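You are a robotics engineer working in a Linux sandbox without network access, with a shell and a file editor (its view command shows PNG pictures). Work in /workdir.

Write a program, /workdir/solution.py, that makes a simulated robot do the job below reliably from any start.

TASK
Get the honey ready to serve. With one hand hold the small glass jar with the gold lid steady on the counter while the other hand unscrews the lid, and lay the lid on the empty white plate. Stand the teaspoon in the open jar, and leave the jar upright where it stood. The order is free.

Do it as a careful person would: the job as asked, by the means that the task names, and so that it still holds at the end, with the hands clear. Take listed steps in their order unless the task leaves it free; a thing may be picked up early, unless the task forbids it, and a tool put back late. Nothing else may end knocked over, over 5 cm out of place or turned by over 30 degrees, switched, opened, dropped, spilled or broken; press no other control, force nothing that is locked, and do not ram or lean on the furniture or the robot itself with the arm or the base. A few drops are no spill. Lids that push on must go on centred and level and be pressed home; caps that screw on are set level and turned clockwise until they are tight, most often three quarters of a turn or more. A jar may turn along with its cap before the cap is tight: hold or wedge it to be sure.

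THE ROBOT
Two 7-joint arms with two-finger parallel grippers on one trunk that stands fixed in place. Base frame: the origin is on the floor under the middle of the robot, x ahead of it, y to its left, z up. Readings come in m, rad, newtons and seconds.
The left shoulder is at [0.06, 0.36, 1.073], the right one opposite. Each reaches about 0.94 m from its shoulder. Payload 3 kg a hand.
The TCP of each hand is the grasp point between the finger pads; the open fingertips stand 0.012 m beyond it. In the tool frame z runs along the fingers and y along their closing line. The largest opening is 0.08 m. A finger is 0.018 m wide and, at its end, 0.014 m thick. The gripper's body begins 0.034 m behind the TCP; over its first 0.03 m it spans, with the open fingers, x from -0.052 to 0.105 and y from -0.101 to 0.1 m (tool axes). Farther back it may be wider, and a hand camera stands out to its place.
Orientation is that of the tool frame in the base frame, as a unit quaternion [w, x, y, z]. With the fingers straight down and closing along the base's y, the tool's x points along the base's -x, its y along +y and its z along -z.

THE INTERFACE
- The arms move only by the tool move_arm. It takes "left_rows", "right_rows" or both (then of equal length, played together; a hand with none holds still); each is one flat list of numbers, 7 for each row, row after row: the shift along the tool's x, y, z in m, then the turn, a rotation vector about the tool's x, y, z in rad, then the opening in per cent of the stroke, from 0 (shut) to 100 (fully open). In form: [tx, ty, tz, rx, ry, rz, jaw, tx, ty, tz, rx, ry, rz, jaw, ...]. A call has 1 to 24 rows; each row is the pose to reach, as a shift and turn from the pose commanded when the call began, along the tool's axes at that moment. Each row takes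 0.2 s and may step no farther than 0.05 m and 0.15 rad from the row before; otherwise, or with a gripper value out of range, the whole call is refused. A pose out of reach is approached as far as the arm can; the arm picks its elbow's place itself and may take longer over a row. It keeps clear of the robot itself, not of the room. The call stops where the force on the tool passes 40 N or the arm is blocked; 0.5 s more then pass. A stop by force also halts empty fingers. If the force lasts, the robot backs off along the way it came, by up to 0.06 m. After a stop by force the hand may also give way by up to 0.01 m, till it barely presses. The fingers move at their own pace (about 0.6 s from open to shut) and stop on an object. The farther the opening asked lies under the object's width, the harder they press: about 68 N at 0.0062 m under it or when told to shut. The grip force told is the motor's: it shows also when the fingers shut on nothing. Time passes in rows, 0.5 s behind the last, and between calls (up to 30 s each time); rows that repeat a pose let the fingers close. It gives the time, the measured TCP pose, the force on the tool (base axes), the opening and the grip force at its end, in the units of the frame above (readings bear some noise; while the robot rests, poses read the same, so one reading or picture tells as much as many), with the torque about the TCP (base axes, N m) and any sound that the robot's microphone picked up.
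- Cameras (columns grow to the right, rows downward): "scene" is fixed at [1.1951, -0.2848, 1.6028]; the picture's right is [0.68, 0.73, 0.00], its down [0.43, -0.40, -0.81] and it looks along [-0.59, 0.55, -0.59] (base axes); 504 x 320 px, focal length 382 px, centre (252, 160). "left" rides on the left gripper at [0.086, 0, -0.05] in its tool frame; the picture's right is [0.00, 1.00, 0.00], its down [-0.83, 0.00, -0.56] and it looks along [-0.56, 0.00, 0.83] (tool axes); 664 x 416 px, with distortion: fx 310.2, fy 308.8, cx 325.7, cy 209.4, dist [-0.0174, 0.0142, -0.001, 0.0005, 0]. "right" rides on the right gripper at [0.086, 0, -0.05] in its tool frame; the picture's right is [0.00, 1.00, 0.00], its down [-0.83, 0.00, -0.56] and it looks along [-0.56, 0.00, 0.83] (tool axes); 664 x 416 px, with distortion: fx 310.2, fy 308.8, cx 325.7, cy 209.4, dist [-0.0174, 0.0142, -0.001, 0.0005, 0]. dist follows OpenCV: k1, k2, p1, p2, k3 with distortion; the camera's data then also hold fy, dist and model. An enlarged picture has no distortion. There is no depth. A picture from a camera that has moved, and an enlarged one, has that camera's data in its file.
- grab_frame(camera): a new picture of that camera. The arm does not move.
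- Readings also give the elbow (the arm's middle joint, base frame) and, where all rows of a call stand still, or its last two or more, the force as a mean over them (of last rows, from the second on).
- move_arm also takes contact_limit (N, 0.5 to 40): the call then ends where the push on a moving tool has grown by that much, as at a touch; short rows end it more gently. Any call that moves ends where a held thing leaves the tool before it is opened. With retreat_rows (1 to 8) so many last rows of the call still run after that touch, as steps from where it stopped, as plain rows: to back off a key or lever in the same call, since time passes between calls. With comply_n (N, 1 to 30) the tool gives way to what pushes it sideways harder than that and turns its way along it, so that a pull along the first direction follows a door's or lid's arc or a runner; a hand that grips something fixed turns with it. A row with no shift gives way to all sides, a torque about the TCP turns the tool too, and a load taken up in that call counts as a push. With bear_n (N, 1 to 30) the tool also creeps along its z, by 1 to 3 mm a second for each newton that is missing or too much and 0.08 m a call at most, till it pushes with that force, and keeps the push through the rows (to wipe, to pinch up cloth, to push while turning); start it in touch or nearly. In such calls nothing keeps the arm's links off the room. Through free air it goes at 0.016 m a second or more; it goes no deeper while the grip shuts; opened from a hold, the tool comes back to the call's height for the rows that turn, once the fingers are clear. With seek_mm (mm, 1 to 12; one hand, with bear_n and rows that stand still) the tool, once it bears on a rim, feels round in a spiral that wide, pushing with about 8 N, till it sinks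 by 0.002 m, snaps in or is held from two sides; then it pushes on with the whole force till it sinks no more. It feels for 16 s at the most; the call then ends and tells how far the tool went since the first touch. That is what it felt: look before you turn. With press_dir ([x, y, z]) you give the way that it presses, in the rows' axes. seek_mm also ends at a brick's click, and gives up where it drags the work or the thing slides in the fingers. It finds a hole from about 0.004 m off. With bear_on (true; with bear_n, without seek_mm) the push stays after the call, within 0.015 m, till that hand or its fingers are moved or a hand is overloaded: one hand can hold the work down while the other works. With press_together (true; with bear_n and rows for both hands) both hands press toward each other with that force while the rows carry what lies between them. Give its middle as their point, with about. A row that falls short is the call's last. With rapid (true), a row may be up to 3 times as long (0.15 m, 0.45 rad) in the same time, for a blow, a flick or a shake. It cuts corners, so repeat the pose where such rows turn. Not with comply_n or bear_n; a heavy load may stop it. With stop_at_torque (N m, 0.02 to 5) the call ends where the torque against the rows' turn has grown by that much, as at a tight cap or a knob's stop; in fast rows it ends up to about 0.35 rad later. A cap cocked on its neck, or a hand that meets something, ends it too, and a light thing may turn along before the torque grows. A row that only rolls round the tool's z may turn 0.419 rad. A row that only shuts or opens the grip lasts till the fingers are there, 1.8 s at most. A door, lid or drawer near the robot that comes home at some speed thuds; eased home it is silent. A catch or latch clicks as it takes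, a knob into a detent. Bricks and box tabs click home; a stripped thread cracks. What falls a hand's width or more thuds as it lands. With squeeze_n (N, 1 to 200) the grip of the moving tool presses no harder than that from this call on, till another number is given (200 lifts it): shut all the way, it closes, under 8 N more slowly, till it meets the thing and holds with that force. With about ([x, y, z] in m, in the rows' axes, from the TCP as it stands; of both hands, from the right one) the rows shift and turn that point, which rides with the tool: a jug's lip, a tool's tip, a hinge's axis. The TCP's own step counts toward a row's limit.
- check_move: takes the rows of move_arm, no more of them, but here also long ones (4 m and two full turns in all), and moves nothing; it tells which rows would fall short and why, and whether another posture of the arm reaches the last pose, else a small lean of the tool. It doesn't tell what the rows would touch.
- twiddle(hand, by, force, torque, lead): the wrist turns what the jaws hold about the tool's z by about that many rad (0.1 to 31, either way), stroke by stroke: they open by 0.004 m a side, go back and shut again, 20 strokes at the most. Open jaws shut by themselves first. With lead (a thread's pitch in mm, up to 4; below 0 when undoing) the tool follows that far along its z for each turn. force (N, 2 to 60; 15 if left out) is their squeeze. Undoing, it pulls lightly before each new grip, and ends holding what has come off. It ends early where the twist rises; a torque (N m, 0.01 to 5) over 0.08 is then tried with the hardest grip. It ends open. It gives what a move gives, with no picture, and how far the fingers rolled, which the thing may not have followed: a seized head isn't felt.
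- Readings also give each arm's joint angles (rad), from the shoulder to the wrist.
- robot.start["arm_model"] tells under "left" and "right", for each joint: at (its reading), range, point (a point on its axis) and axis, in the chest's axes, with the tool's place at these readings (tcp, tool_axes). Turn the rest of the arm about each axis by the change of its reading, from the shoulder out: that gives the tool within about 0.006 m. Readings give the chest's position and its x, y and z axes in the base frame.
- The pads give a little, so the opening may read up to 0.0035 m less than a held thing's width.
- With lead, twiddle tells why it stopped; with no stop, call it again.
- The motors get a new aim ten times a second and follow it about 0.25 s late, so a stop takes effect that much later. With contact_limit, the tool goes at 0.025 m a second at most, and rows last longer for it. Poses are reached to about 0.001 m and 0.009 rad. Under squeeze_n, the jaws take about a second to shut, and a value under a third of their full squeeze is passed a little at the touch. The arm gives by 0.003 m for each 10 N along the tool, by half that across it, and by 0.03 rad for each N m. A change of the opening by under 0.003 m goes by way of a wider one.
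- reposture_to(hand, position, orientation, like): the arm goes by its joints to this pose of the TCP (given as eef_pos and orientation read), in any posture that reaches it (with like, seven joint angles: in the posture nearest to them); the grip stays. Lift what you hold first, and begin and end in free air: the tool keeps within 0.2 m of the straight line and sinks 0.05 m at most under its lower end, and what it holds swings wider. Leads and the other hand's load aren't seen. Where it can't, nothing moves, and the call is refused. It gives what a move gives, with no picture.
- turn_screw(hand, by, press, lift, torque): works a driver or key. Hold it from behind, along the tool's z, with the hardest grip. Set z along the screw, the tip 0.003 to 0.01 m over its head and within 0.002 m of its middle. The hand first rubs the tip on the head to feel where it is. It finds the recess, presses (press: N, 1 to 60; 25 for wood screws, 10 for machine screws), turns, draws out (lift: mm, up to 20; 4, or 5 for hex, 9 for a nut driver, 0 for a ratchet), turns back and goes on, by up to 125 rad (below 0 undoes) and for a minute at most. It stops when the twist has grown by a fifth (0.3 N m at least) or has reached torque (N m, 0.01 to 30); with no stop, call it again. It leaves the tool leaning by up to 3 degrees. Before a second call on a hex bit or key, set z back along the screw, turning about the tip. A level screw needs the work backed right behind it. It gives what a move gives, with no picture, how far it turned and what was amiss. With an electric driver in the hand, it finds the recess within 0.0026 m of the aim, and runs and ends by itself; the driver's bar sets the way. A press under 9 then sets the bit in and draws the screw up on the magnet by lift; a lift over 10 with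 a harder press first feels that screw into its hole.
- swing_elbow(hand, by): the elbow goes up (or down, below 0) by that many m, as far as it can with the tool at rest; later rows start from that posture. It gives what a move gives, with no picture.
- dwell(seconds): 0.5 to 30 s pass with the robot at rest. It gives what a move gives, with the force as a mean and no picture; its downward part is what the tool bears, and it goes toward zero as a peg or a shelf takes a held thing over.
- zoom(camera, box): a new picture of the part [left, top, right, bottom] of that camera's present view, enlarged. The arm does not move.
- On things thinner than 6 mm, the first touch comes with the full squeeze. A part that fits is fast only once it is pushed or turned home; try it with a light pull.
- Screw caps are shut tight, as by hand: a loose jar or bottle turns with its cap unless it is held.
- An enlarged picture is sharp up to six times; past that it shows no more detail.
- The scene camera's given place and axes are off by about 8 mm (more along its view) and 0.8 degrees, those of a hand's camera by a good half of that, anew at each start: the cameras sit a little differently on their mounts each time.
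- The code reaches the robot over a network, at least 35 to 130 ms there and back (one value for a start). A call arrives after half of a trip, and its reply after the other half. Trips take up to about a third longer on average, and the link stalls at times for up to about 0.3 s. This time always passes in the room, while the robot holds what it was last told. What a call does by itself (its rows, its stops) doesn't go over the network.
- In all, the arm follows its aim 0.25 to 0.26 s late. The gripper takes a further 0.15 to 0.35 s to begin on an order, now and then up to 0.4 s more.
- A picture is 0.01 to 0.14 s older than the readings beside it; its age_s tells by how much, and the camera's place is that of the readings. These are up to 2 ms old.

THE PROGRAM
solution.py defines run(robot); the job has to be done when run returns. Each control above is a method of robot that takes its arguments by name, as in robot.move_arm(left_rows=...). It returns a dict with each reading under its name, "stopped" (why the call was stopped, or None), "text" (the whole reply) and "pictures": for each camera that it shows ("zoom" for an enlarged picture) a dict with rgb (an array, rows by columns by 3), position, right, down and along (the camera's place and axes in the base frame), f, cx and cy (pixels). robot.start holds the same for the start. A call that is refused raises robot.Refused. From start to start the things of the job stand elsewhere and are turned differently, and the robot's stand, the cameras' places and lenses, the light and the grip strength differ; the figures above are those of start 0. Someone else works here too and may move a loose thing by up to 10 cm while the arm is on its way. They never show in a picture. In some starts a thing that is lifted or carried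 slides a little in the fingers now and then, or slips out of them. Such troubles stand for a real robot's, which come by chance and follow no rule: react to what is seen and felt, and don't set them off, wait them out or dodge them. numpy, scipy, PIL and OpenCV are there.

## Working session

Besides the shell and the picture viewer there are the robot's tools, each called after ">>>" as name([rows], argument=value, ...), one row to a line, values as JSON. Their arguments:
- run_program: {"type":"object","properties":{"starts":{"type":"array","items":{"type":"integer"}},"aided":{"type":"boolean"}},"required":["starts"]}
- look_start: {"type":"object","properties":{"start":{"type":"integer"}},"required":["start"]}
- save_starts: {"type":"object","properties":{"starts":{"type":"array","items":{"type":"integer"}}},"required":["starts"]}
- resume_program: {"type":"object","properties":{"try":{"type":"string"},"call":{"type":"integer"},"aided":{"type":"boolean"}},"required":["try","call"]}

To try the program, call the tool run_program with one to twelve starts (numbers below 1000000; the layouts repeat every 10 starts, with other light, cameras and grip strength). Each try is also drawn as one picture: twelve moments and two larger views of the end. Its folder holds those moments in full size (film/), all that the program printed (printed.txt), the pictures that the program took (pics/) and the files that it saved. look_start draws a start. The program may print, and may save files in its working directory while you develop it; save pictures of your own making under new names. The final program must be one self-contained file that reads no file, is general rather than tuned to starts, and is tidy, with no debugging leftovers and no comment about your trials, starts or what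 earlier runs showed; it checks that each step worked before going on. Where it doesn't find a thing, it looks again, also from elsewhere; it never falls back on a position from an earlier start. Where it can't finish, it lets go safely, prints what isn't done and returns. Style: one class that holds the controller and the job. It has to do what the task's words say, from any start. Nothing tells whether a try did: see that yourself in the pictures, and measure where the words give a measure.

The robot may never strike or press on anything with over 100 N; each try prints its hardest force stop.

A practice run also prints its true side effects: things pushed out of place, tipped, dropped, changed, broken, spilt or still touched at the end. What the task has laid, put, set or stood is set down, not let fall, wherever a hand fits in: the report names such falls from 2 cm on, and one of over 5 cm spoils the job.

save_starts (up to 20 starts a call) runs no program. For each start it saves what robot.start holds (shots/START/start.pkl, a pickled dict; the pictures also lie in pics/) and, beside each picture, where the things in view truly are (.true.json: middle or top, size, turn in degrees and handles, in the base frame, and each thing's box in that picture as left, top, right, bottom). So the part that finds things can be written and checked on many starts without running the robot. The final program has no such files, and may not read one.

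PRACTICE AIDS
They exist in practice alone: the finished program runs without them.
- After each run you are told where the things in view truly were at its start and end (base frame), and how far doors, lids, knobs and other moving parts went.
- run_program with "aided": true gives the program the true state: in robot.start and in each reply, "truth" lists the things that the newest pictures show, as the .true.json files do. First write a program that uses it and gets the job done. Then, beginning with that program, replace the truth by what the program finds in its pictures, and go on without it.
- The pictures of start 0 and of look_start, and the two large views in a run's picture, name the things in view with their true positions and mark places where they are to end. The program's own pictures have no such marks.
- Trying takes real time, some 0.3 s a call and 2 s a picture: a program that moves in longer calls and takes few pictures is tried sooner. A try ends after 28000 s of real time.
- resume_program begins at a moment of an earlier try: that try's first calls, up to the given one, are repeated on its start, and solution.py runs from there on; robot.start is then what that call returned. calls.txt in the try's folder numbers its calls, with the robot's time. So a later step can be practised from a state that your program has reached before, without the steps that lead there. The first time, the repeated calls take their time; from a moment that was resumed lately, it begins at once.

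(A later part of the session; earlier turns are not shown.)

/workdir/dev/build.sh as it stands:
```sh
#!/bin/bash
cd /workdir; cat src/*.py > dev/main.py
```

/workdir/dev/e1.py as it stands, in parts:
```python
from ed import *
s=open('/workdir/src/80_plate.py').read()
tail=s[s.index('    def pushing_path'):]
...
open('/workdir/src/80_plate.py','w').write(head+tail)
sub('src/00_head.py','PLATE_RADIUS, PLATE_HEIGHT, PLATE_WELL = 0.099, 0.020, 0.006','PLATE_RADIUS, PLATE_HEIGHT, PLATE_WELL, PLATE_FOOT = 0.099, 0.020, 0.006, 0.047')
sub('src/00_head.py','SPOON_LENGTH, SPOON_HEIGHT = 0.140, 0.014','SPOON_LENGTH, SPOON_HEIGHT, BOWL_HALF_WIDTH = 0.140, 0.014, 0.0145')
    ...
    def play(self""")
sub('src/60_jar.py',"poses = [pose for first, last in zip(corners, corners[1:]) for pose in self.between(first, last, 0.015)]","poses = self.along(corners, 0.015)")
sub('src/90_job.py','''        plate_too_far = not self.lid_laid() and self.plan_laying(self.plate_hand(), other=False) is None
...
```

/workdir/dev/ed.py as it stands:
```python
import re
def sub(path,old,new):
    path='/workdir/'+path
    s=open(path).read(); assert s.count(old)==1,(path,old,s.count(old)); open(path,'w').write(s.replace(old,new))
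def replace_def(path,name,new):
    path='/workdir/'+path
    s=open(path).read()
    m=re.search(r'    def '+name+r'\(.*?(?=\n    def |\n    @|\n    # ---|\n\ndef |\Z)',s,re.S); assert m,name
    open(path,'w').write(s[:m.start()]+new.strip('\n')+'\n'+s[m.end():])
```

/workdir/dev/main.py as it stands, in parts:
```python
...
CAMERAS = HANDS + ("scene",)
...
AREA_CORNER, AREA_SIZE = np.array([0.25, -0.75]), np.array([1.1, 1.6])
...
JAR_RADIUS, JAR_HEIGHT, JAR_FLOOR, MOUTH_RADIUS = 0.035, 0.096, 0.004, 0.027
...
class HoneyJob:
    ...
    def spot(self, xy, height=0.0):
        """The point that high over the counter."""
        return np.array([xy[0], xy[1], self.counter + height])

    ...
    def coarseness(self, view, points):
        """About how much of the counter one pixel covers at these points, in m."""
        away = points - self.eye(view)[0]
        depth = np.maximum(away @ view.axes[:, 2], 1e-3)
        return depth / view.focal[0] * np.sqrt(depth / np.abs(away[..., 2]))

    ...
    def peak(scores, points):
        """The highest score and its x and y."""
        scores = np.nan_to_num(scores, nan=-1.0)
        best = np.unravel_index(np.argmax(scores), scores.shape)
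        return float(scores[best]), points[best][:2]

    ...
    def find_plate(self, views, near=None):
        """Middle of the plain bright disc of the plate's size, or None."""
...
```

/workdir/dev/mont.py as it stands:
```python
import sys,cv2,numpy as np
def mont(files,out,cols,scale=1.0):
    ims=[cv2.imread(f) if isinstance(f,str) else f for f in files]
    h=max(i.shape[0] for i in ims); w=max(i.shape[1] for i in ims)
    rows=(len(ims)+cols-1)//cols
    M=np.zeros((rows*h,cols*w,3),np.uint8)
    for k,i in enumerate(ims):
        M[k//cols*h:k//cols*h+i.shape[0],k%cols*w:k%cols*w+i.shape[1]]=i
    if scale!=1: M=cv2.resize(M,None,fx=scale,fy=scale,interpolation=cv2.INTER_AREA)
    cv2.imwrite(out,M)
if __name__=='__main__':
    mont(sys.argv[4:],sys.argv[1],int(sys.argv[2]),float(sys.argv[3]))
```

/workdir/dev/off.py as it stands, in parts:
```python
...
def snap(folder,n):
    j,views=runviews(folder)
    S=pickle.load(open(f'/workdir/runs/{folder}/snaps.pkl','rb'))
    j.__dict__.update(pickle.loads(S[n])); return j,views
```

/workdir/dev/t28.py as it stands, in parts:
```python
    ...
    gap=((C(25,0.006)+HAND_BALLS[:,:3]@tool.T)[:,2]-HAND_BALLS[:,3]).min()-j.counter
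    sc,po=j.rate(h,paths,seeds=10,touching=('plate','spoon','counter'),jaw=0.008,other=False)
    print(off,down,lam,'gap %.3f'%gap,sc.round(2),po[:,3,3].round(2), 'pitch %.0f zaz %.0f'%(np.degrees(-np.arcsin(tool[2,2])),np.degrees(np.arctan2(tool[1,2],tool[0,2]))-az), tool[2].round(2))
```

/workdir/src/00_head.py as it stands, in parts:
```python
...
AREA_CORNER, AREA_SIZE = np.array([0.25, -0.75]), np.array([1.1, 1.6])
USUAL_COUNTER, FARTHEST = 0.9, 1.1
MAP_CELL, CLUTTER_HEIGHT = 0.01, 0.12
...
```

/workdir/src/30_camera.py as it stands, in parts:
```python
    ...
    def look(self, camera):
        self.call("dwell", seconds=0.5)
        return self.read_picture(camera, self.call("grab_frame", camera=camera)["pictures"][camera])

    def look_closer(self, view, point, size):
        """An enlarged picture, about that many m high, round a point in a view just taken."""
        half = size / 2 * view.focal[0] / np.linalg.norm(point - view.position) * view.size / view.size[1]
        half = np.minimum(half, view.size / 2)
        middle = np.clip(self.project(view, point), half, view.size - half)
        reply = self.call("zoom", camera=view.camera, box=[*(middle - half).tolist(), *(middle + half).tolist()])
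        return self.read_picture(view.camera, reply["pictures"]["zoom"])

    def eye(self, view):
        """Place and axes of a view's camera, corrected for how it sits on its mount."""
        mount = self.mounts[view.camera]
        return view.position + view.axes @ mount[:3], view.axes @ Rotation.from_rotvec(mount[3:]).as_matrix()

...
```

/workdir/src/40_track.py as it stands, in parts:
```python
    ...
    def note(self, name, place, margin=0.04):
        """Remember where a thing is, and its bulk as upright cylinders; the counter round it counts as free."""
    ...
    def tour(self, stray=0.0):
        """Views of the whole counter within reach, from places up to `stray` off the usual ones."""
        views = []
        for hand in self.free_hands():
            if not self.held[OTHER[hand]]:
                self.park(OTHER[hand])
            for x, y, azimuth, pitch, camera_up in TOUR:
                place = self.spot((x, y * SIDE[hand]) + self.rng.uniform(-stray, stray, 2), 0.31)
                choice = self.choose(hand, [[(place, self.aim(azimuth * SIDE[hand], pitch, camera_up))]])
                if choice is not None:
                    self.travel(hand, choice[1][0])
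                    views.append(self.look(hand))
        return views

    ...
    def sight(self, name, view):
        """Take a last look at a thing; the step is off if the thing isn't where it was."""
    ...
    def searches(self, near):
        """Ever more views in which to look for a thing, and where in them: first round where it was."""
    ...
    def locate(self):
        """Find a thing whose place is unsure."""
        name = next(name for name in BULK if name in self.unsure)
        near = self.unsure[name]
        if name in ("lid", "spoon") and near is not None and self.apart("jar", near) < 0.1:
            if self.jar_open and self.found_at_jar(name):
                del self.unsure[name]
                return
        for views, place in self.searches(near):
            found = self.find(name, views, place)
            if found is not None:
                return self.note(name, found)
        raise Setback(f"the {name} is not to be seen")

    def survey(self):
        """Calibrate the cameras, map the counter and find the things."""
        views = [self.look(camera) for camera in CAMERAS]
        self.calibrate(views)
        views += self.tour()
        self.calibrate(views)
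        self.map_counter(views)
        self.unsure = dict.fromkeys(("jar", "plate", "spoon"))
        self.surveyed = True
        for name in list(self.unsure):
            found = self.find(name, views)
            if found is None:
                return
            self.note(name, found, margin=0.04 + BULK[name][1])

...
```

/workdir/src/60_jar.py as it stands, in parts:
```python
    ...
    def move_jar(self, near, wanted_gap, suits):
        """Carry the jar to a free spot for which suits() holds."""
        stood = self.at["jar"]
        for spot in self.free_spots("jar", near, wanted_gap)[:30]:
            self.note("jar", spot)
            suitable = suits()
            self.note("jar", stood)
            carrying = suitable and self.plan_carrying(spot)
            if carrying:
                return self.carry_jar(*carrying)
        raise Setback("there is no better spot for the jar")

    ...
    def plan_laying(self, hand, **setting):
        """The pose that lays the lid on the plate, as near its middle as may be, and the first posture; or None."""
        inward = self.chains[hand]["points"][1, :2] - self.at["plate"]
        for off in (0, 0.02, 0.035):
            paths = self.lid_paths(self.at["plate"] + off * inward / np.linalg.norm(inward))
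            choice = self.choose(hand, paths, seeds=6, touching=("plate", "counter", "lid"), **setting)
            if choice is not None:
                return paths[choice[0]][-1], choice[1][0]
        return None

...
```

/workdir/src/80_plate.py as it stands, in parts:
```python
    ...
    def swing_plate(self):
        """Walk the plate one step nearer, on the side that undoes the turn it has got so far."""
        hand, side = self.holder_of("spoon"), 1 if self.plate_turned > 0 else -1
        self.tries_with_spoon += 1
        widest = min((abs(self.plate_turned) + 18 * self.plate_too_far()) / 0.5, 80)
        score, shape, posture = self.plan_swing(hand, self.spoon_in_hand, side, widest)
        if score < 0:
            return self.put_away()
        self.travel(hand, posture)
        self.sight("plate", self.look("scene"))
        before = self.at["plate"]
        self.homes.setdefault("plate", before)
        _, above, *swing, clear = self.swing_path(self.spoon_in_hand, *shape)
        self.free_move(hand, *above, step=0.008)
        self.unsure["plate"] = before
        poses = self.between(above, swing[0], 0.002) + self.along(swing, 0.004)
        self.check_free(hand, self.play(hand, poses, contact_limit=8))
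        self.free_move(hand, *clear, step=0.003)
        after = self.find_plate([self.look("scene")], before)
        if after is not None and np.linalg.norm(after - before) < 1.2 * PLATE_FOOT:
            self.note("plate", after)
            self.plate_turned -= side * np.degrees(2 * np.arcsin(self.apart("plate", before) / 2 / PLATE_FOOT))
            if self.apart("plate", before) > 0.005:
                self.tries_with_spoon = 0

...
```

>>> run_program(starts=[2,12], aided=true)

```text
start 2: the program ran to its end; ended at 871 s after 537 calls; force stops 0; side effects: none; picture: runs/040_start2/film.png
truly, at the start (base frame, m): honey jar middle [0.844, 0.137, 0.973], turned -74.0 degrees; side plate middle [1.112, 0.196, 0.935], turned 111.0 degrees; teaspoon middle [0.677, -0.071, 0.932], turned -54.0 degrees; honey jar top [0.844, 0.137, 0.929], turned -74.0 degrees
truly, at the end (base frame, m): honey jar middle [0.845, 0.134, 0.973], turned -74.0 degrees; side plate middle [1.112, 0.196, 0.935], turned 111.0 degrees; teaspoon middle [0.8, 0.361, 0.932], turned 0.0 degrees; honey jar top [0.845, 0.134, 0.929], turned -74.0 degrees
Setback: the plate is not to be seen where it was
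Setback: the plate is not to be seen
Setback: the plate is not to be seen where it was
Setback: the plate is not to be seen where it was
Setback: the plate is not to be seen where it was
Setback: the plate is not to be seen
Setback: the plate is not to be seen where it was
Setback: the plate is not to be seen
Setback: the plate is not to be seen
Setback: the plate is not to be seen where it was
Setback: the plate is not to be seen where it was
Setback: the plate is not to be seen where it was
Setback: the plate is not to be seen
Setback: the plate is not to be seen where it was
Setback: the plate is not to be seen where it was
Setback: the plate is not to be seen
Setback: the plate is not to be seen
Setback: the plate is not to be seen
Not done: unscrewing the lid; laying the lid on the plate; standing the spoon in the jar; leaving the jar where it stood; a last look at it all.
calls 537 cpu 156 TRUE lid-plate 0.274 h 0.092 tilt 0 | spoon-jar 0.231 h 0.007 | jar tilt 0

start 12: the program ran to its end; ended at 250 s after 126 calls; force stops 0; side effects: none; picture: runs/040_start12/film.png
truly, at the start (base frame, m): honey jar middle [0.844, 0.137, 0.973], turned -74.0 degrees; side plate middle [1.112, 0.196, 0.935], turned 111.0 degrees; teaspoon middle [0.677, -0.071, 0.932], turned -54.0 degrees; honey jar top [0.844, 0.137, 0.929], turned -74.0 degrees; lid middle [0.844, 0.137, 1.017], turned -74.0 degrees
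truly, at the end (base frame, m): honey jar middle [0.843, 0.139, 0.973], turned -74.0 degrees; side plate middle [1.112, 0.196, 0.935], turned 111.0 degrees; teaspoon middle [1.058, 0.113, 0.944], turned 65.0 degrees; honey jar top [0.843, 0.139, 0.929], turned -74.0 degrees
Setback: the plate is not to be seen where it was
Setback: the plate is not to be seen
Setback: the right arm was stopped on its way: stopped (left hand): the held thing left the tool; the commanded pose is now the measured one
Setback: there is no better spot for the jar
Setback: there is no better spot for the jar
Setback: there is no better spot for the jar
Setback: there is no better spot for the jar
Not done: unscrewing the lid; laying the lid on the plate; standing the spoon in the jar; leaving the jar where it stood; a last look at it all.
calls 126 cpu 71 TRUE lid-plate 0.275 h 0.092 tilt 0 | spoon-jar 0.217 h 0.019 | jar tilt 0
```

```bash
cd /workdir && for r in 040_start2 040_start12; do grep -E "find_plate|==|SETBACK|TRUTH side" runs/$r/log.txt | cut -c1-160 | head -36; echo; done; grep -n "held thing left" -B12 -A3 runs/040_start12/log.txt | cut -c1-220 | head -40
```

```text
[0 0s]    TRUTH side plate [1.112 0.196 0.935] 111.0 0
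[0 0s] == survey [] 
[6 4s] == tour [] 
[35 43s]     find_plate 11 -> [1.11  0.196] score [0.39 0.71] err mm [-2.  0.]
[35 43s] == fetch_lever [] 
[35 43s] == move_jar [0.15] 
[35 43s] == carry_jar ['left', np.int64(-60)] 
[37 78s] == take_jar ['left', np.int64(-60)] 
[52 109s] == locate [] ['jar']
[56 114s] == fetch_lever [] 
[56 114s] == move_jar [0.15] 
[56 114s] == carry_jar ['left', np.int64(-90)] 
[56 114s] == take_jar ['left', np.int64(-90)] 
[70 146s] == locate [] ['jar']
[73 149s] == fetch_lever [] 
[73 149s] == pick_spoon ['left', (44, True)] 
[85 178s] == swing_plate [] 
[90 184s]     find_plate 1 -> None score [0.  0.2] err mm None
[90 184s] SETBACK swing_plate the plate is not to be seen where it was
[90 184s] == recover [] 
[91 186s] == locate [] ['plate']
[91 186s] == tour [] 
[106 202s]     find_plate 5 -> None score [0.05 0.73] err mm None
[106 202s] SETBACK locate the plate is not to be seen
[106 202s] == recover [] 
[107 204s] == locate [] ['plate']
[107 204s] == tour [] 
[123 223s]     find_plate 5 -> [1.112 0.194] score [0.52 0.8 ] err mm [ 0. -2.]
[123 223s] == swing_plate [] 
[126 227s]     find_plate 1 -> None score [0.   0.19] err mm None
[126 227s] SETBACK swing_plate the plate is not to be seen where it was
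[126 227s] == recover [] 
[127 229s] == locate [] ['plate']
[127 229s] == tour [] 
[144 248s]     find_plate 5 -> [1.112 0.194] score [0.51 0.8 ] err mm [ 0. -2.]
[144 248s] == put_away [] 

[0 0s]    TRUTH side plate [1.112 0.196 0.935] 111.0 0
[0 0s] == survey [] 
[6 3s] == tour [] 
[35 43s]     find_plate 11 -> [1.112 0.196] score [0.41 0.72] err mm [0. 0.]
[35 43s] == fetch_lever [] 
[35 43s] == move_jar [0.15] 
[35 43s] == carry_jar ['left', np.int64(-60)] 
[37 77s] == take_jar ['left', np.int64(-60)] 
[52 110s] == locate [] ['jar']
[56 114s] == fetch_lever [] 
[56 114s] == pick_spoon ['left', (44, True)] 
[68 143s] == swing_plate [] 
[73 150s]     find_plate 1 -> None score [ 0. -1.] err mm None
[73 150s] SETBACK swing_plate the plate is not to be seen where it was
[73 150s] == recover [] 
[74 151s] == locate [] ['plate']
[74 151s] == tour [] 
[88 166s]     find_plate 5 -> None score [0.04 0.44] err mm None
[88 166s] SETBACK locate the plate is not to be seen
[88 166s] == recover [] 
[89 168s] == locate [] ['plate']
[89 168s] == tour [] 
[93 174s] SETBACK tour the right arm was stopped on its way: stopped (left hand): the held thing left the tool; the commanded pose is now the measured one
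[93 174s] SETBACK locate the right arm was stopped on its way: stopped (left hand): the held thing left the tool; the commanded pose is now the measured one
[93 174s] == recover [] 
[95 177s] == locate [] ['plate', 'spoon']
[100 186s]     find_plate 1 -> [1.112 0.196] score [0.42 0.59] err mm [0. 0.]
[100 186s] == locate [] ['spoon']
[105 196s] == fetch_lever [] 
[105 196s] == move_jar [0.15] 
[105 196s] SETBACK move_jar there is no better spot for the jar
[105 196s] SETBACK fetch_lever there is no better spot for the jar
[105 196s] == recover [] 
[105 196s] == fetch_lever [] 
[105 196s] == move_jar [0.15] 
[105 196s] SETBACK move_jar there is no better spot for the jar

81-[74 151s] == tour [] 
82-[75 155s] reposture_to right {} p [ 0.6415 -0.378   1.2358] F [-0.5, 1.0, 0.1] T [-0.05, -0.06, 0.03] w 0.08 clr [0.233 0.268] 
83-[78 157s] reposture_to right {} p [ 0.5232 -0.2257  1.2348] F [0.3, -0.6, -0.4] T [0.02, 0.0, 0.0] w 0.08 clr [0.241 0.299] 
84-[81 161s] reposture_to right {} p [ 0.752  -0.1381  1.2357] F [-0.2, -0.4, 0.0] T [0.03, -0.02, -0.01] w 0.08 clr [0.221 0.2  ] 
85-[84 164s] reposture_to right {} p [ 0.5179 -0.0306  1.2347] F [0.5, -0.5, 0.5] T [-0.01, 0.01, 0.01] w 0.08 clr [0.241 0.195] 
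86-[88 166s]     find_plate 5 -> None score [0.04 0.44] err mm None
87-[88 166s] SETBACK locate the plate is not to be seen
88-[88 166s] == recover [] 
89-[89 168s] move_arm left {} p [0.9544 0.1686 1.0865] F [0.6, -0.5, 0.2] T [0.01, -0.05, 0.01] w 0.0061 clr [0.075 0.066] 
90-[89 168s] == locate [] ['plate']
91-[89 168s] == tour [] 
92-[90 171s] reposture_to right {} p [ 0.6092 -0.3196  1.2358] F [-0.5, 0.3, 0.0] T [-0.04, -0.02, 0.02] w 0.08 clr [0.237 0.3  ] 
93:[93 174s] reposture_to right {} p [ 0.6049 -0.3166  1.2294] F [-0.6, 1.1, -0.1] T [-0.16, -0.08, 0.0] w 0.08 clr [0.237 0.293] ['heard: thud', 'stopped (left hand): the held thing left the tool; the commanded pose ']
94-[93 174s]    TRUTH teaspoon [1.058 0.113 0.944] 66.0 11
95:[93 174s] SETBACK tour the right arm was stopped on its way: stopped (left hand): the held thing left the tool; the commanded pose is now the measured one
96:[93 174s] SETBACK locate the right arm was stopped on its way: stopped (left hand): the held thing left the tool; the commanded pose is now the measured one
97-[93 174s] == recover [] 
98-[94 175s] move_arm left {'squeeze_n': 200} p [0.9545 0.1687 1.0865] F [0.3, 0.3, -0.4] T [-0.02, 0.01, 0.03] w 0.0181 clr [0.075 0.097] 
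99-[94 175s]    TRUTH teaspoon [1.058 0.113 0.944] 65.0 6
```

```bash
cd /workdir/dev && cat > t29.py <<'EOF'
from off import *
out=[]
for f,n in (('040_start2',85),('040_start12',68)):
    j,views=snap(f,n)
    V=[v for v in views if v[2].camera=='scene']
    for n,tag,v,T,*_ in V[:2]:
        r=j.find_plate([v],np.array([1.112,0.196])); score,pl,rim,plain,points=j.debug
        print(f,n,r,score,pl,j.peak(rim,points),j.coarseness(v,j.spot([1.112,0.196])),v.position)
        im=v.rgb.copy(); im[v.reach<5]=im[v.reach<5]*[1,0.6,0.6]; out.append(im)
cv2.imwrite('m.png',cv2.cvtColor(np.vstack([np.hstack(out[:2]),np.hstack(out[2:])]),cv2.COLOR_RGB2BGR))
EOF
python3 t29.py
```

```text
040_start2 6 None 0.0 0.26981285214424133 (0.06278970837593079, array([ 1.06 , -0.036])) 0.003517822820189141 [ 0.5989 -0.6824  1.5449]
040_start2 90 None 0.0 0.20136970281600952 (0.06499090790748596, array([ 1.06 , -0.036])) 0.003517822820189141 [ 0.5989 -0.6824  1.5449]
040_start12 6 None 0.0 -1.0 (-1.0, array([ 0.852, -0.064])) 0.004310699164644575 [ 0.5304 -0.8227  1.93  ]
040_start12 73 None 0.0 -1.0 (-1.0, array([ 0.852, -0.064])) 0.004310699164644575 [ 0.5304 -0.8227  1.93  ]
```

View /workdir/dev/m.png

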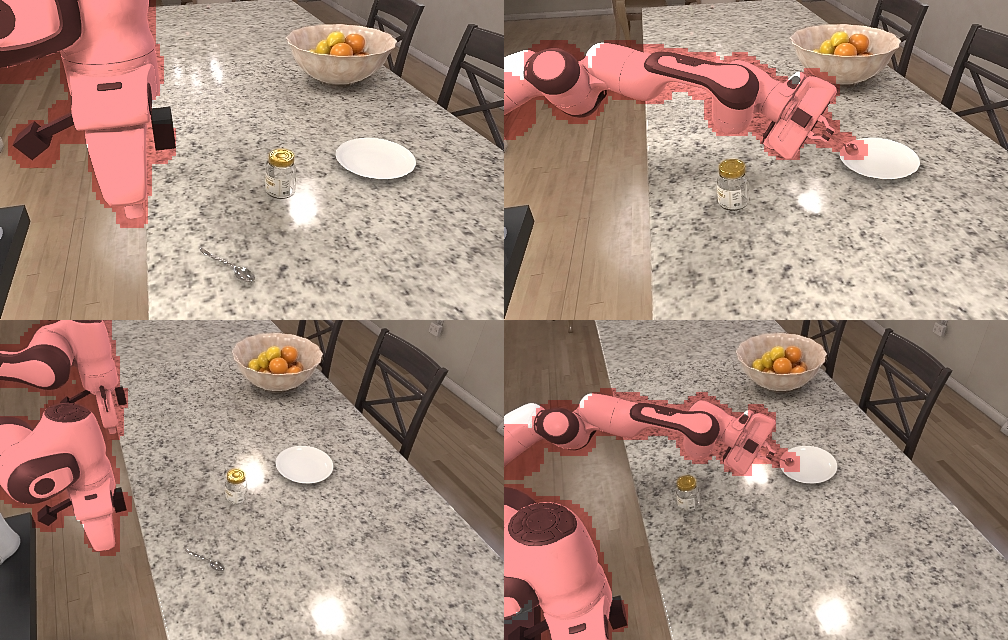

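```bash
cd /workdir/dev && cat > e2.py <<'EOF'
from ed import *
sub('src/30_camera.py','    def eye(self','''    def look_from_afar(self, place, size=0.4):
        return self.look_closer(self.look("scene"), self.spot(place), size)

    def eye(self''')
sub('src/80_plate.py','self.sight("plate", self.look("scene"))','self.sight("plate", self.look_from_afar(self.at["plate"]))')
sub('src/80_plate.py','self.find_plate([self.look("scene")], before)','self.find_plate([self.look_from_afar(before)], before)')
sub('src/80_plate.py','seeds=6,\n                                     touching=("plate", "spoon"','seeds=10,\n                                     touching=("plate", "spoon"')
sub('src/40_track.py','''        views = [self.look(camera) for camera in CAMERAS]
''','''        views = [self.look(camera) for camera in CAMERAS] + [self.look_from_afar(AREA_CORNER + AREA_SIZE / 2, 0.6)]
''')
sub('src/40_track.py','''        views = []
        for shift in''','''        views = []
        if near is not None and np.hypot(*near) > 0.9:
            views.append(self.look_from_afar(near))
            yield views, near
        for shift in''')
sub('src/60_jar.py','''            self.note("jar", spot)
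            suitable = suits()''','''            self.note("jar", spot)
            self.things["jar"].append((*spot, JAR_RADIUS + 0.02, self.counter + JAR_HEIGHT))
            suitable = suits()''')
EOF
python3 e2.py && bash build.sh && grep -n "def searches" -A14 ../src/40_track.py
```

```text
103:    def searches(self, near):
104-        """Ever more views in which to look for a thing, and where in them: first round where it was."""
105-        views = []
106-        if near is not None and np.hypot(*near) > 0.9:
107-            views.append(self.look_from_afar(near))
108-            yield views, near
109-        for shift in ((0, 0), (0.09, 0.08), (0.06, -0.12), (-0.07, 0.02)) if near is not None else ():
110-            views += self.look_at(near + shift)
111-            if views:
112-                yield views, near
113-        yield views + self.tour(stray=0.05) + [self.look("scene")], None
114-
115-    def locate(self):
116-        """Find a thing whose place is unsure."""
117-        name = next(name for name in BULK if name in self.unsure)
```

```bash
cd /workdir/dev && cat > e3.py <<'EOF'
from ed import *
sub('src/40_track.py','def searches(self, near):','def searches(self, name, near):')
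sub('src/40_track.py','if near is not None and np.hypot(*near) > 0.9:','if name == "plate" and near is not None:')
sub('src/40_track.py','self.searches(near)','self.searches(name, near)')
sub('src/40_track.py','[self.look("scene")], None','[self.look_from_afar(AREA_MIDDLE, 0.8)], None')
sub('src/40_track.py','self.look_from_afar(AREA_CORNER + AREA_SIZE / 2, 0.6)','self.look_from_afar(AREA_MIDDLE, 0.6)')
sub('src/00_head.py','USUAL_COUNTER, FARTHEST','AREA_MIDDLE = AREA_CORNER + AREA_SIZE / 2\nUSUAL_COUNTER, FARTHEST')
EOF
python3 e3.py && bash build.sh
```

```text
(no output)
```

>>> run_program(starts=[2,22,32], aided=true)

```text
start 2: the program ran to its end; ended at 1124 s after 580 calls; force stops 0; side effects: none; picture: runs/041_start2/film.png
truly, at the start (base frame, m): honey jar middle [0.844, 0.137, 0.973], turned -74.0 degrees; side plate middle [1.112, 0.196, 0.935], turned 111.0 degrees; teaspoon middle [0.677, -0.071, 0.932], turned -54.0 degrees; honey jar top [0.844, 0.137, 0.929], turned -74.0 degrees
truly, at the end (base frame, m): honey jar middle [0.845, 0.137, 0.973], turned -73.0 degrees; side plate middle [1.099, 0.197, 0.935], turned 107.0 degrees; teaspoon middle [1.007, 0.194, 0.948], turned 4.0 degrees; honey jar top [0.845, 0.137, 0.929], turned -73.0 degrees
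Setback: the spoon has slipped out of the left hand
Setback: there is no better spot for the jar
Setback: there is no better spot for the jar
Setback: there is no better spot for the jar
Setback: there is no better spot for the jar
Not done: unscrewing the lid; laying the lid on the plate; standing the spoon in the jar; leaving the jar where it stood; a last look at it all.
calls 580 cpu 203 TRUE lid-plate 0.261 h 0.092 tilt 0 | spoon-jar 0.172 h 0.023 | jar tilt 0

start 22: the program ran to its end; ended at 612 s after 309 calls; force stops 0; side effects: none; picture: runs/041_start22/film.png
truly, at the start (base frame, m): honey jar middle [0.844, 0.137, 0.973], turned -74.0 degrees; side plate middle [1.112, 0.196, 0.935], turned 111.0 degrees; teaspoon middle [0.677, -0.071, 0.932], turned -54.0 degrees; honey jar top [0.844, 0.137, 0.929], turned -74.0 degrees; lid middle [0.844, 0.137, 1.017], turned -74.0 degrees
truly, at the end (base frame, m): honey jar middle [0.844, 0.136, 0.973], turned -75.0 degrees; side plate middle [1.103, 0.202, 0.935], turned 125.0 degrees; teaspoon middle [1.016, 0.224, 0.944], turned 24.0 degrees; honey jar top [0.844, 0.136, 0.929], turned -75.0 degrees
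truly, parts that move: middle unit top drawer slides from 0 (shut) to 480 (open) mm: 0 at the start, 0 to 0 on the way, 0 at the end; middle unit second drawer slides from 0 (shut) to 480 (open) mm: 0 at the start, 0 to 0 on the way, 0 at the end
Setback: the spoon has slipped out of the left hand
Setback: the spoon has slipped out of the left hand
Setback: the spoon has slipped out of the left hand
Setback: the spoon has slipped out of the left hand
Setback: there is no better spot for the jar
Setback: there is no better spot for the jar
Setback: there is no better spot for the jar
Setback: there is no better spot for the jar
Not done: unscrewing the lid; laying the lid on the plate; standing the spoon in the jar; leaving the jar where it stood; a last look at it all.
calls 309 cpu 128 TRUE lid-plate 0.267 h 0.092 tilt 0 | spoon-jar 0.193 h 0.019 | jar tilt 0

start 32: the program ran to its end; ended at 607 s after 323 calls; force stops 0; side effects: none; picture: runs/041_start32/film.png
truly, at the start (base frame, m): honey jar middle [0.844, 0.137, 0.973], turned -74.0 degrees; side plate middle [1.112, 0.196, 0.935], turned 111.0 degrees; teaspoon middle [0.677, -0.071, 0.932], turned -54.0 degrees; honey jar top [0.844, 0.137, 0.929], turned -74.0 degrees; lid middle [0.844, 0.137, 1.017], turned -74.0 degrees
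truly, at the end (base frame, m): honey jar middle [0.844, 0.134, 0.973], turned -74.0 degrees; side plate middle [1.103, 0.202, 0.935], turned 122.0 degrees; teaspoon middle [1.023, 0.233, 0.945], turned 33.0 degrees; honey jar top [0.844, 0.134, 0.929], turned -74.0 degrees
truly, parts that move: middle unit top drawer slides from 0 (shut) to 480 (open) mm: 0 at the start, 0 to 0 on the way, 0 at the end
Setback: the left hand was stopped: stopped in row 4 (left hand): the force on the tool changed by as much as was asked; the commanded pose now lies on the row's line, as far along as the tool got
Setback: the spoon has slipped out of the left hand
Setback: the spoon has slipped out of the left hand
Setback: there is no better spot for the jar
Setback: there is no better spot for the jar
Setback: there is no better spot for the jar
Setback: there is no better spot for the jar
Not done: unscrewing the lid; laying the lid on the plate; standing the spoon in the jar; leaving the jar where it stood; a last look at it all.
calls 323 cpu 127 TRUE lid-plate 0.268 h 0.092 tilt 0 | spoon-jar 0.205 h 0.020 | jar tilt 0
```

```bash
cd /workdir; for r in 041_start22 041_start32; do grep -E "find_plate|== [^rl]|SETBACK|TRUTH side" runs/$r/log.txt | cut -c1-130 | head -70; echo; done
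```

```text
[0 0s]    TRUTH side plate [1.112 0.196 0.935] 111.0 0
[0 0s] == survey [] 
[9 5s] == tour [] 
[38 44s]     find_plate 12 -> [1.112 0.196] score [0.36 0.63] err mm [0. 0.]
[38 44s] == fetch_lever [] 
[38 44s] == move_jar [0.15] 
[38 44s] == carry_jar ['left', np.int64(-60)] 
[40 78s] == take_jar ['left', np.int64(-60)] 
[59 115s] == fetch_lever [] 
[59 115s] == pick_spoon ['left', (44, True)] 
[71 144s] == swing_plate [] 
[77 150s]     find_plate 1 -> [1.112 0.196] score [0.37 0.64] err mm [0. 0.]
[83 161s]     find_plate 1 -> [1.112 0.196] score [0.37 0.64] err mm [0. 0.]
[83 161s] == swing_plate [] 
[89 166s]     find_plate 1 -> [1.112 0.196] score [0.37 0.65] err mm [0. 0.]
[95 177s]     find_plate 1 -> [1.112 0.196] score [0.37 0.64] err mm [0. 0.]
[95 177s] == put_away [] 
[111 213s] == fetch_lever [] 
[111 213s] == pick_spoon ['left', (44, True)] 
[123 246s] == swing_plate [] 
[129 253s]     find_plate 1 -> [1.112 0.196] score [0.37 0.64] err mm [0. 0.]
[135 263s]     find_plate 1 -> [1.112 0.196] score [0.37 0.64] err mm [1. 0.]
[135 263s] == swing_plate [] 
[141 270s]     find_plate 1 -> [1.112 0.196] score [0.37 0.64] err mm [1. 0.]
[147 281s]     find_plate 1 -> [1.112 0.196] score [0.37 0.64] err mm [1. 0.]
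[147 281s] == put_away [] 
[162 314s] == fetch_lever [] 
[162 314s] == pick_spoon ['left', (44, True)] 
[174 344s] SETBACK pick_spoon the spoon has slipped out of the left hand
[174 344s] SETBACK fetch_lever the spoon has slipped out of the left hand
[184 361s] == fetch_lever [] 
[184 361s] == pick_spoon ['left', (44, True)] 
[196 393s] == swing_plate [] 
[202 401s]     find_plate 1 -> [1.112 0.196] score [0.37 0.54] err mm [1. 0.]
[204 406s]    TRUTH side plate [1.103 0.202 0.935] 125.0 0
[208 411s]     find_plate 1 -> [1.104 0.202] score [0.36 0.58] err mm [1. 0.]
[208 411s] == swing_plate [] 
[214 418s]     find_plate 1 -> [1.104 0.202] score [0.34 0.64] err mm [1. 0.]
[220 429s]     find_plate 1 -> [1.104 0.202] score [0.32 0.63] err mm [1. 0.]
[220 429s] == swing_plate [] 
[226 434s]     find_plate 1 -> [1.104 0.202] score [0.33 0.64] err mm [1. 0.]
[232 445s]     find_plate 1 -> [1.104 0.202] score [0.32 0.63] err mm [1. 0.]
[232 445s] == put_away [] 
[237 457s] SETBACK put_away the spoon has slipped out of the left hand
[244 467s] == fetch_lever [] 
[244 467s] == pick_spoon ['left', (44, True)] 
[253 492s] == swing_plate [] 
[254 495s] SETBACK swing_plate the spoon has slipped out of the left hand
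[261 505s] == fetch_lever [] 
[261 505s] == pick_spoon ['left', (44, True)] 
[270 531s] == swing_plate [] 
[276 538s]     find_plate 1 -> [1.104 0.202] score [0.34 0.66] err mm [1. 0.]
[278 544s] SETBACK swing_plate the spoon has slipped out of the left hand
[285 552s]     find_plate 1 -> [1.104 0.202] score [0.32 0.53] err mm [1. 0.]
[288 556s] == fetch_lever [] 
[288 556s] == move_jar [0.15] 
[288 556s] SETBACK move_jar there is no better spot for the jar
[288 556s] SETBACK fetch_lever there is no better spot for the jar
[288 556s] == fetch_lever [] 
[288 556s] == move_jar [0.15] 
[288 556s] SETBACK move_jar there is no better spot for the jar
[288 556s] SETBACK fetch_lever there is no better spot for the jar
[288 556s] == fetch_lever [] 
[288 556s] == move_jar [0.15] 
[288 556s] SETBACK move_jar there is no better spot for the jar
[288 556s] SETBACK fetch_lever there is no better spot for the jar
[288 556s] == fetch_lever [] 
[288 556s] == move_jar [0.15] 
[288 556s] SETBACK move_jar there is no better spot for the jar
[288 556s] SETBACK fetch_lever there is no better spot for the jar

[0 0s]    TRUTH side plate [1.112 0.196 0.935] 111.0 0
[0 0s] == survey [] 
[9 5s] == tour [] 
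[39 45s]     find_plate 12 -> [1.112 0.196] score [0.41 0.69] err mm [0. 0.]
[39 45s] == fetch_lever [] 
[39 45s] == move_jar [0.15] 
[39 45s] == carry_jar ['left', np.int64(-60)] 
[41 79s] == take_jar ['left', np.int64(-60)] 
[52 98s] SETBACK carry_jar the left hand was stopped: stopped in row 4 (left hand): the force on the tool changed by as much as wa
[52 98s] SETBACK move_jar the left hand was stopped: stopped in row 4 (left hand): the force on the tool changed by as much as was
[52 98s] SETBACK fetch_lever the left hand was stopped: stopped in row 4 (left hand): the force on the tool changed by as much as 
[62 112s] == fetch_lever [] 
[62 112s] == pick_spoon ['left', (44, True)] 
[76 143s] == swing_plate [] 
[82 151s]     find_plate 1 -> [1.112 0.196] score [0.44 0.73] err mm [0. 0.]
[88 162s]     find_plate 1 -> [1.112 0.196] score [0.44 0.72] err mm [0. 0.]
[88 162s] == swing_plate [] 
[92 166s]     find_plate 1 -> [1.112 0.196] score [0.44 0.73] err mm [0. 0.]
[98 176s]     find_plate 1 -> [1.112 0.196] score [0.44 0.73] err mm [0. 0.]
[98 176s] == put_away [] 
[111 205s] == fetch_lever [] 
[111 205s] == pick_spoon ['left', (44, True)] 
[120 229s] == swing_plate [] 
[126 236s]     find_plate 1 -> [1.112 0.196] score [0.44 0.66] err mm [0. 0.]
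[128 242s]    TRUTH side plate [1.105 0.203 0.935] 124.0 0
[132 247s]     find_plate 1 -> [1.104 0.202] score [0.43 0.68] err mm [-1. -1.]
[132 247s] == swing_plate [] 
[136 250s]     find_plate 1 -> [1.106 0.202] score [0.41 0.71] err mm [ 1. -1.]
[142 261s]     find_plate 1 -> [1.104 0.202] score [0.41 0.7 ] err mm [-1. -1.]
[142 261s] == swing_plate [] 
[148 267s]     find_plate 1 -> [1.106 0.202] score [0.41 0.71] err mm [ 1. -1.]
[154 278s]     find_plate 1 -> [1.104 0.202] score [0.41 0.71] err mm [-1. -1.]
[154 278s] == put_away [] 
[168 307s] == fetch_lever [] 
[168 307s] == pick_spoon ['left', (44, True)] 
[177 330s] == swing_plate [] 
[182 336s]     find_plate 1 -> [1.106 0.202] score [0.41 0.73] err mm [ 1. -1.]
[188 346s]     find_plate 1 -> [1.104 0.202] score [0.42 0.71] err mm [ 0. -1.]
[188 346s] == swing_plate [] 
[194 353s]     find_plate 1 -> [1.104 0.202] score [0.41 0.73] err mm [ 0. -1.]
[200 365s]     find_plate 1 -> [1.104 0.202] score [0.42 0.72] err mm [1. 0.]
[200 365s] == put_away [] 
[214 394s] == fetch_lever [] 
[214 394s] == pick_spoon ['left', (44, True)] 
[223 416s] == swing_plate [] 
[230 424s]     find_plate 1 -> [1.104 0.202] score [0.42 0.72] err mm [1. 0.]
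[236 435s]     find_plate 1 -> [1.104 0.202] score [0.42 0.71] err mm [1. 0.]
[236 435s] == swing_plate [] 
[242 441s]     find_plate 1 -> [1.104 0.202] score [0.42 0.72] err mm [1. 0.]
[248 452s]     find_plate 1 -> [1.104 0.202] score [0.41 0.71] err mm [1. 0.]
[248 452s] == put_away [] 
[262 481s] == fetch_lever [] 
[262 481s] == pick_spoon ['left', (44, True)] 
[271 504s] SETBACK pick_spoon the spoon has slipped out of the left hand
[271 504s] SETBACK fetch_lever the spoon has slipped out of the left hand
[278 514s] == fetch_lever [] 
[278 514s] == pick_spoon ['left', (44, True)] 
[287 536s] == swing_plate [] 
[292 543s]     find_plate 1 -> [1.104 0.202] score [0.42 0.72] err mm [1. 0.]
[294 548s] SETBACK swing_plate the spoon has slipped out of the left hand
[301 557s]     find_plate 1 -> [1.104 0.202] score [0.39 0.63] err mm [1. 0.]
[304 561s] == fetch_lever [] 
[304 561s] == move_jar [0.15] 
[304 561s] SETBACK move_jar there is no better spot for the jar
[304 561s] SETBACK fetch_lever there is no better spot for the jar
[304 561s] == fetch_lever [] 
[304 561s] == move_jar [0.15] 
[304 561s] SETBACK move_jar there is no better spot for the jar
[304 561s] SETBACK fetch_lever there is no better spot for the jar
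[304 561s] == fetch_lever [] 
```

```bash
cd /workdir && grep -E "find_plate|== [^rl]|SETBACK|TRUTH side" runs/041_start2/log.txt | cut -c1-130 | head -60
```

```text
[0 0s]    TRUTH side plate [1.112 0.196 0.935] 111.0 0
[0 0s] == survey [] 
[9 5s] == tour [] 
[38 46s]     find_plate 12 -> [1.112 0.196] score [0.4  0.72] err mm [0. 0.]
[38 46s] == fetch_lever [] 
[38 46s] == pick_spoon ['left', (44, True)] 
[50 104s] == swing_plate [] 
[56 111s]     find_plate 1 -> [1.112 0.194] score [0.44 0.74] err mm [ 0. -2.]
[62 121s]     find_plate 1 -> [1.112 0.194] score [0.44 0.75] err mm [ 0. -2.]
[62 121s] == swing_plate [] 
[66 125s]     find_plate 1 -> [1.112 0.194] score [0.44 0.75] err mm [ 0. -2.]
[72 134s]     find_plate 1 -> [1.112 0.194] score [0.43 0.75] err mm [ 0. -2.]
[72 134s] == put_away [] 
[85 162s] == fetch_lever [] 
[85 162s] == move_jar [0.15] 
[85 162s] == carry_jar ['left', np.int64(15)] 
[85 162s] == take_jar ['left', np.int64(15)] 
[108 218s] == fetch_lever [] 
[108 218s] == pick_spoon ['left', (44, True)] 
[120 252s] == swing_plate [] 
[126 259s]     find_plate 1 -> [1.112 0.194] score [0.44 0.74] err mm [ 0. -2.]
[128 264s]    TRUTH side plate [1.111 0.198 0.935] 114.0 0
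[132 269s]     find_plate 1 -> [1.11  0.196] score [0.44 0.74] err mm [-1. -2.]
[132 269s] == swing_plate [] 
[136 273s]     find_plate 1 -> [1.11  0.196] score [0.44 0.73] err mm [-1. -2.]
[138 279s]    TRUTH side plate [1.102 0.192 0.935] 101.0 0
[142 284s]     find_plate 1 -> [1.102 0.19 ] score [0.42 0.72] err mm [ 0. -2.]
[142 284s] == swing_plate [] 
[148 290s]     find_plate 1 -> [1.102 0.19 ] score [0.44 0.75] err mm [ 0. -2.]
[150 296s]    TRUTH side plate [1.101 0.194 0.935] 104.0 0
[154 301s]     find_plate 1 -> [1.1   0.194] score [0.43 0.74] err mm [-1.  0.]
[154 301s] == swing_plate [] 
[160 306s]     find_plate 1 -> [1.1   0.194] score [0.43 0.75] err mm [-1.  0.]
[162 312s]    TRUTH side plate [1.099 0.197 0.935] 108.0 0
[166 317s]     find_plate 1 -> [1.098 0.196] score [0.43 0.74] err mm [-1. -1.]
[166 317s] == put_away [] 
[179 344s] == fetch_lever [] 
[179 344s] == pick_spoon ['left', (44, True)] 
[188 368s] == swing_plate [] 
[194 374s]     find_plate 1 -> [1.098 0.196] score [0.41 0.73] err mm [-1. -1.]
[200 385s]     find_plate 1 -> [1.098 0.196] score [0.41 0.72] err mm [-1. -1.]
[200 385s] == swing_plate [] 
[204 389s]     find_plate 1 -> [1.098 0.196] score [0.41 0.73] err mm [-1. -1.]
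[210 400s]     find_plate 1 -> [1.098 0.196] score [0.41 0.72] err mm [-1. -1.]
[210 400s] == put_away [] 
[223 427s] == fetch_lever [] 
[223 427s] == pick_spoon ['left', (44, True)] 
[232 451s] == swing_plate [] 
[237 457s]     find_plate 1 -> [1.098 0.196] score [0.42 0.73] err mm [-1. -1.]
[243 467s]     find_plate 1 -> [1.098 0.196] score [0.42 0.71] err mm [-1. -1.]
[243 467s] == swing_plate [] 
[247 471s]     find_plate 1 -> [1.098 0.196] score [0.41 0.72] err mm [-1. -1.]
[253 482s]     find_plate 1 -> [1.098 0.196] score [0.42 0.71] err mm [-1. -1.]
[253 482s] == put_away [] 
[266 511s] == fetch_lever [] 
[266 511s] == pick_spoon ['left', (44, True)] 
[275 535s] == swing_plate [] 
[280 541s]     find_plate 1 -> [1.098 0.196] score [0.41 0.73] err mm [-1. -1.]
[286 552s]     find_plate 1 -> [1.098 0.196] score [0.41 0.72] err mm [-1. -1.]
[286 552s] == swing_plate [] 
```

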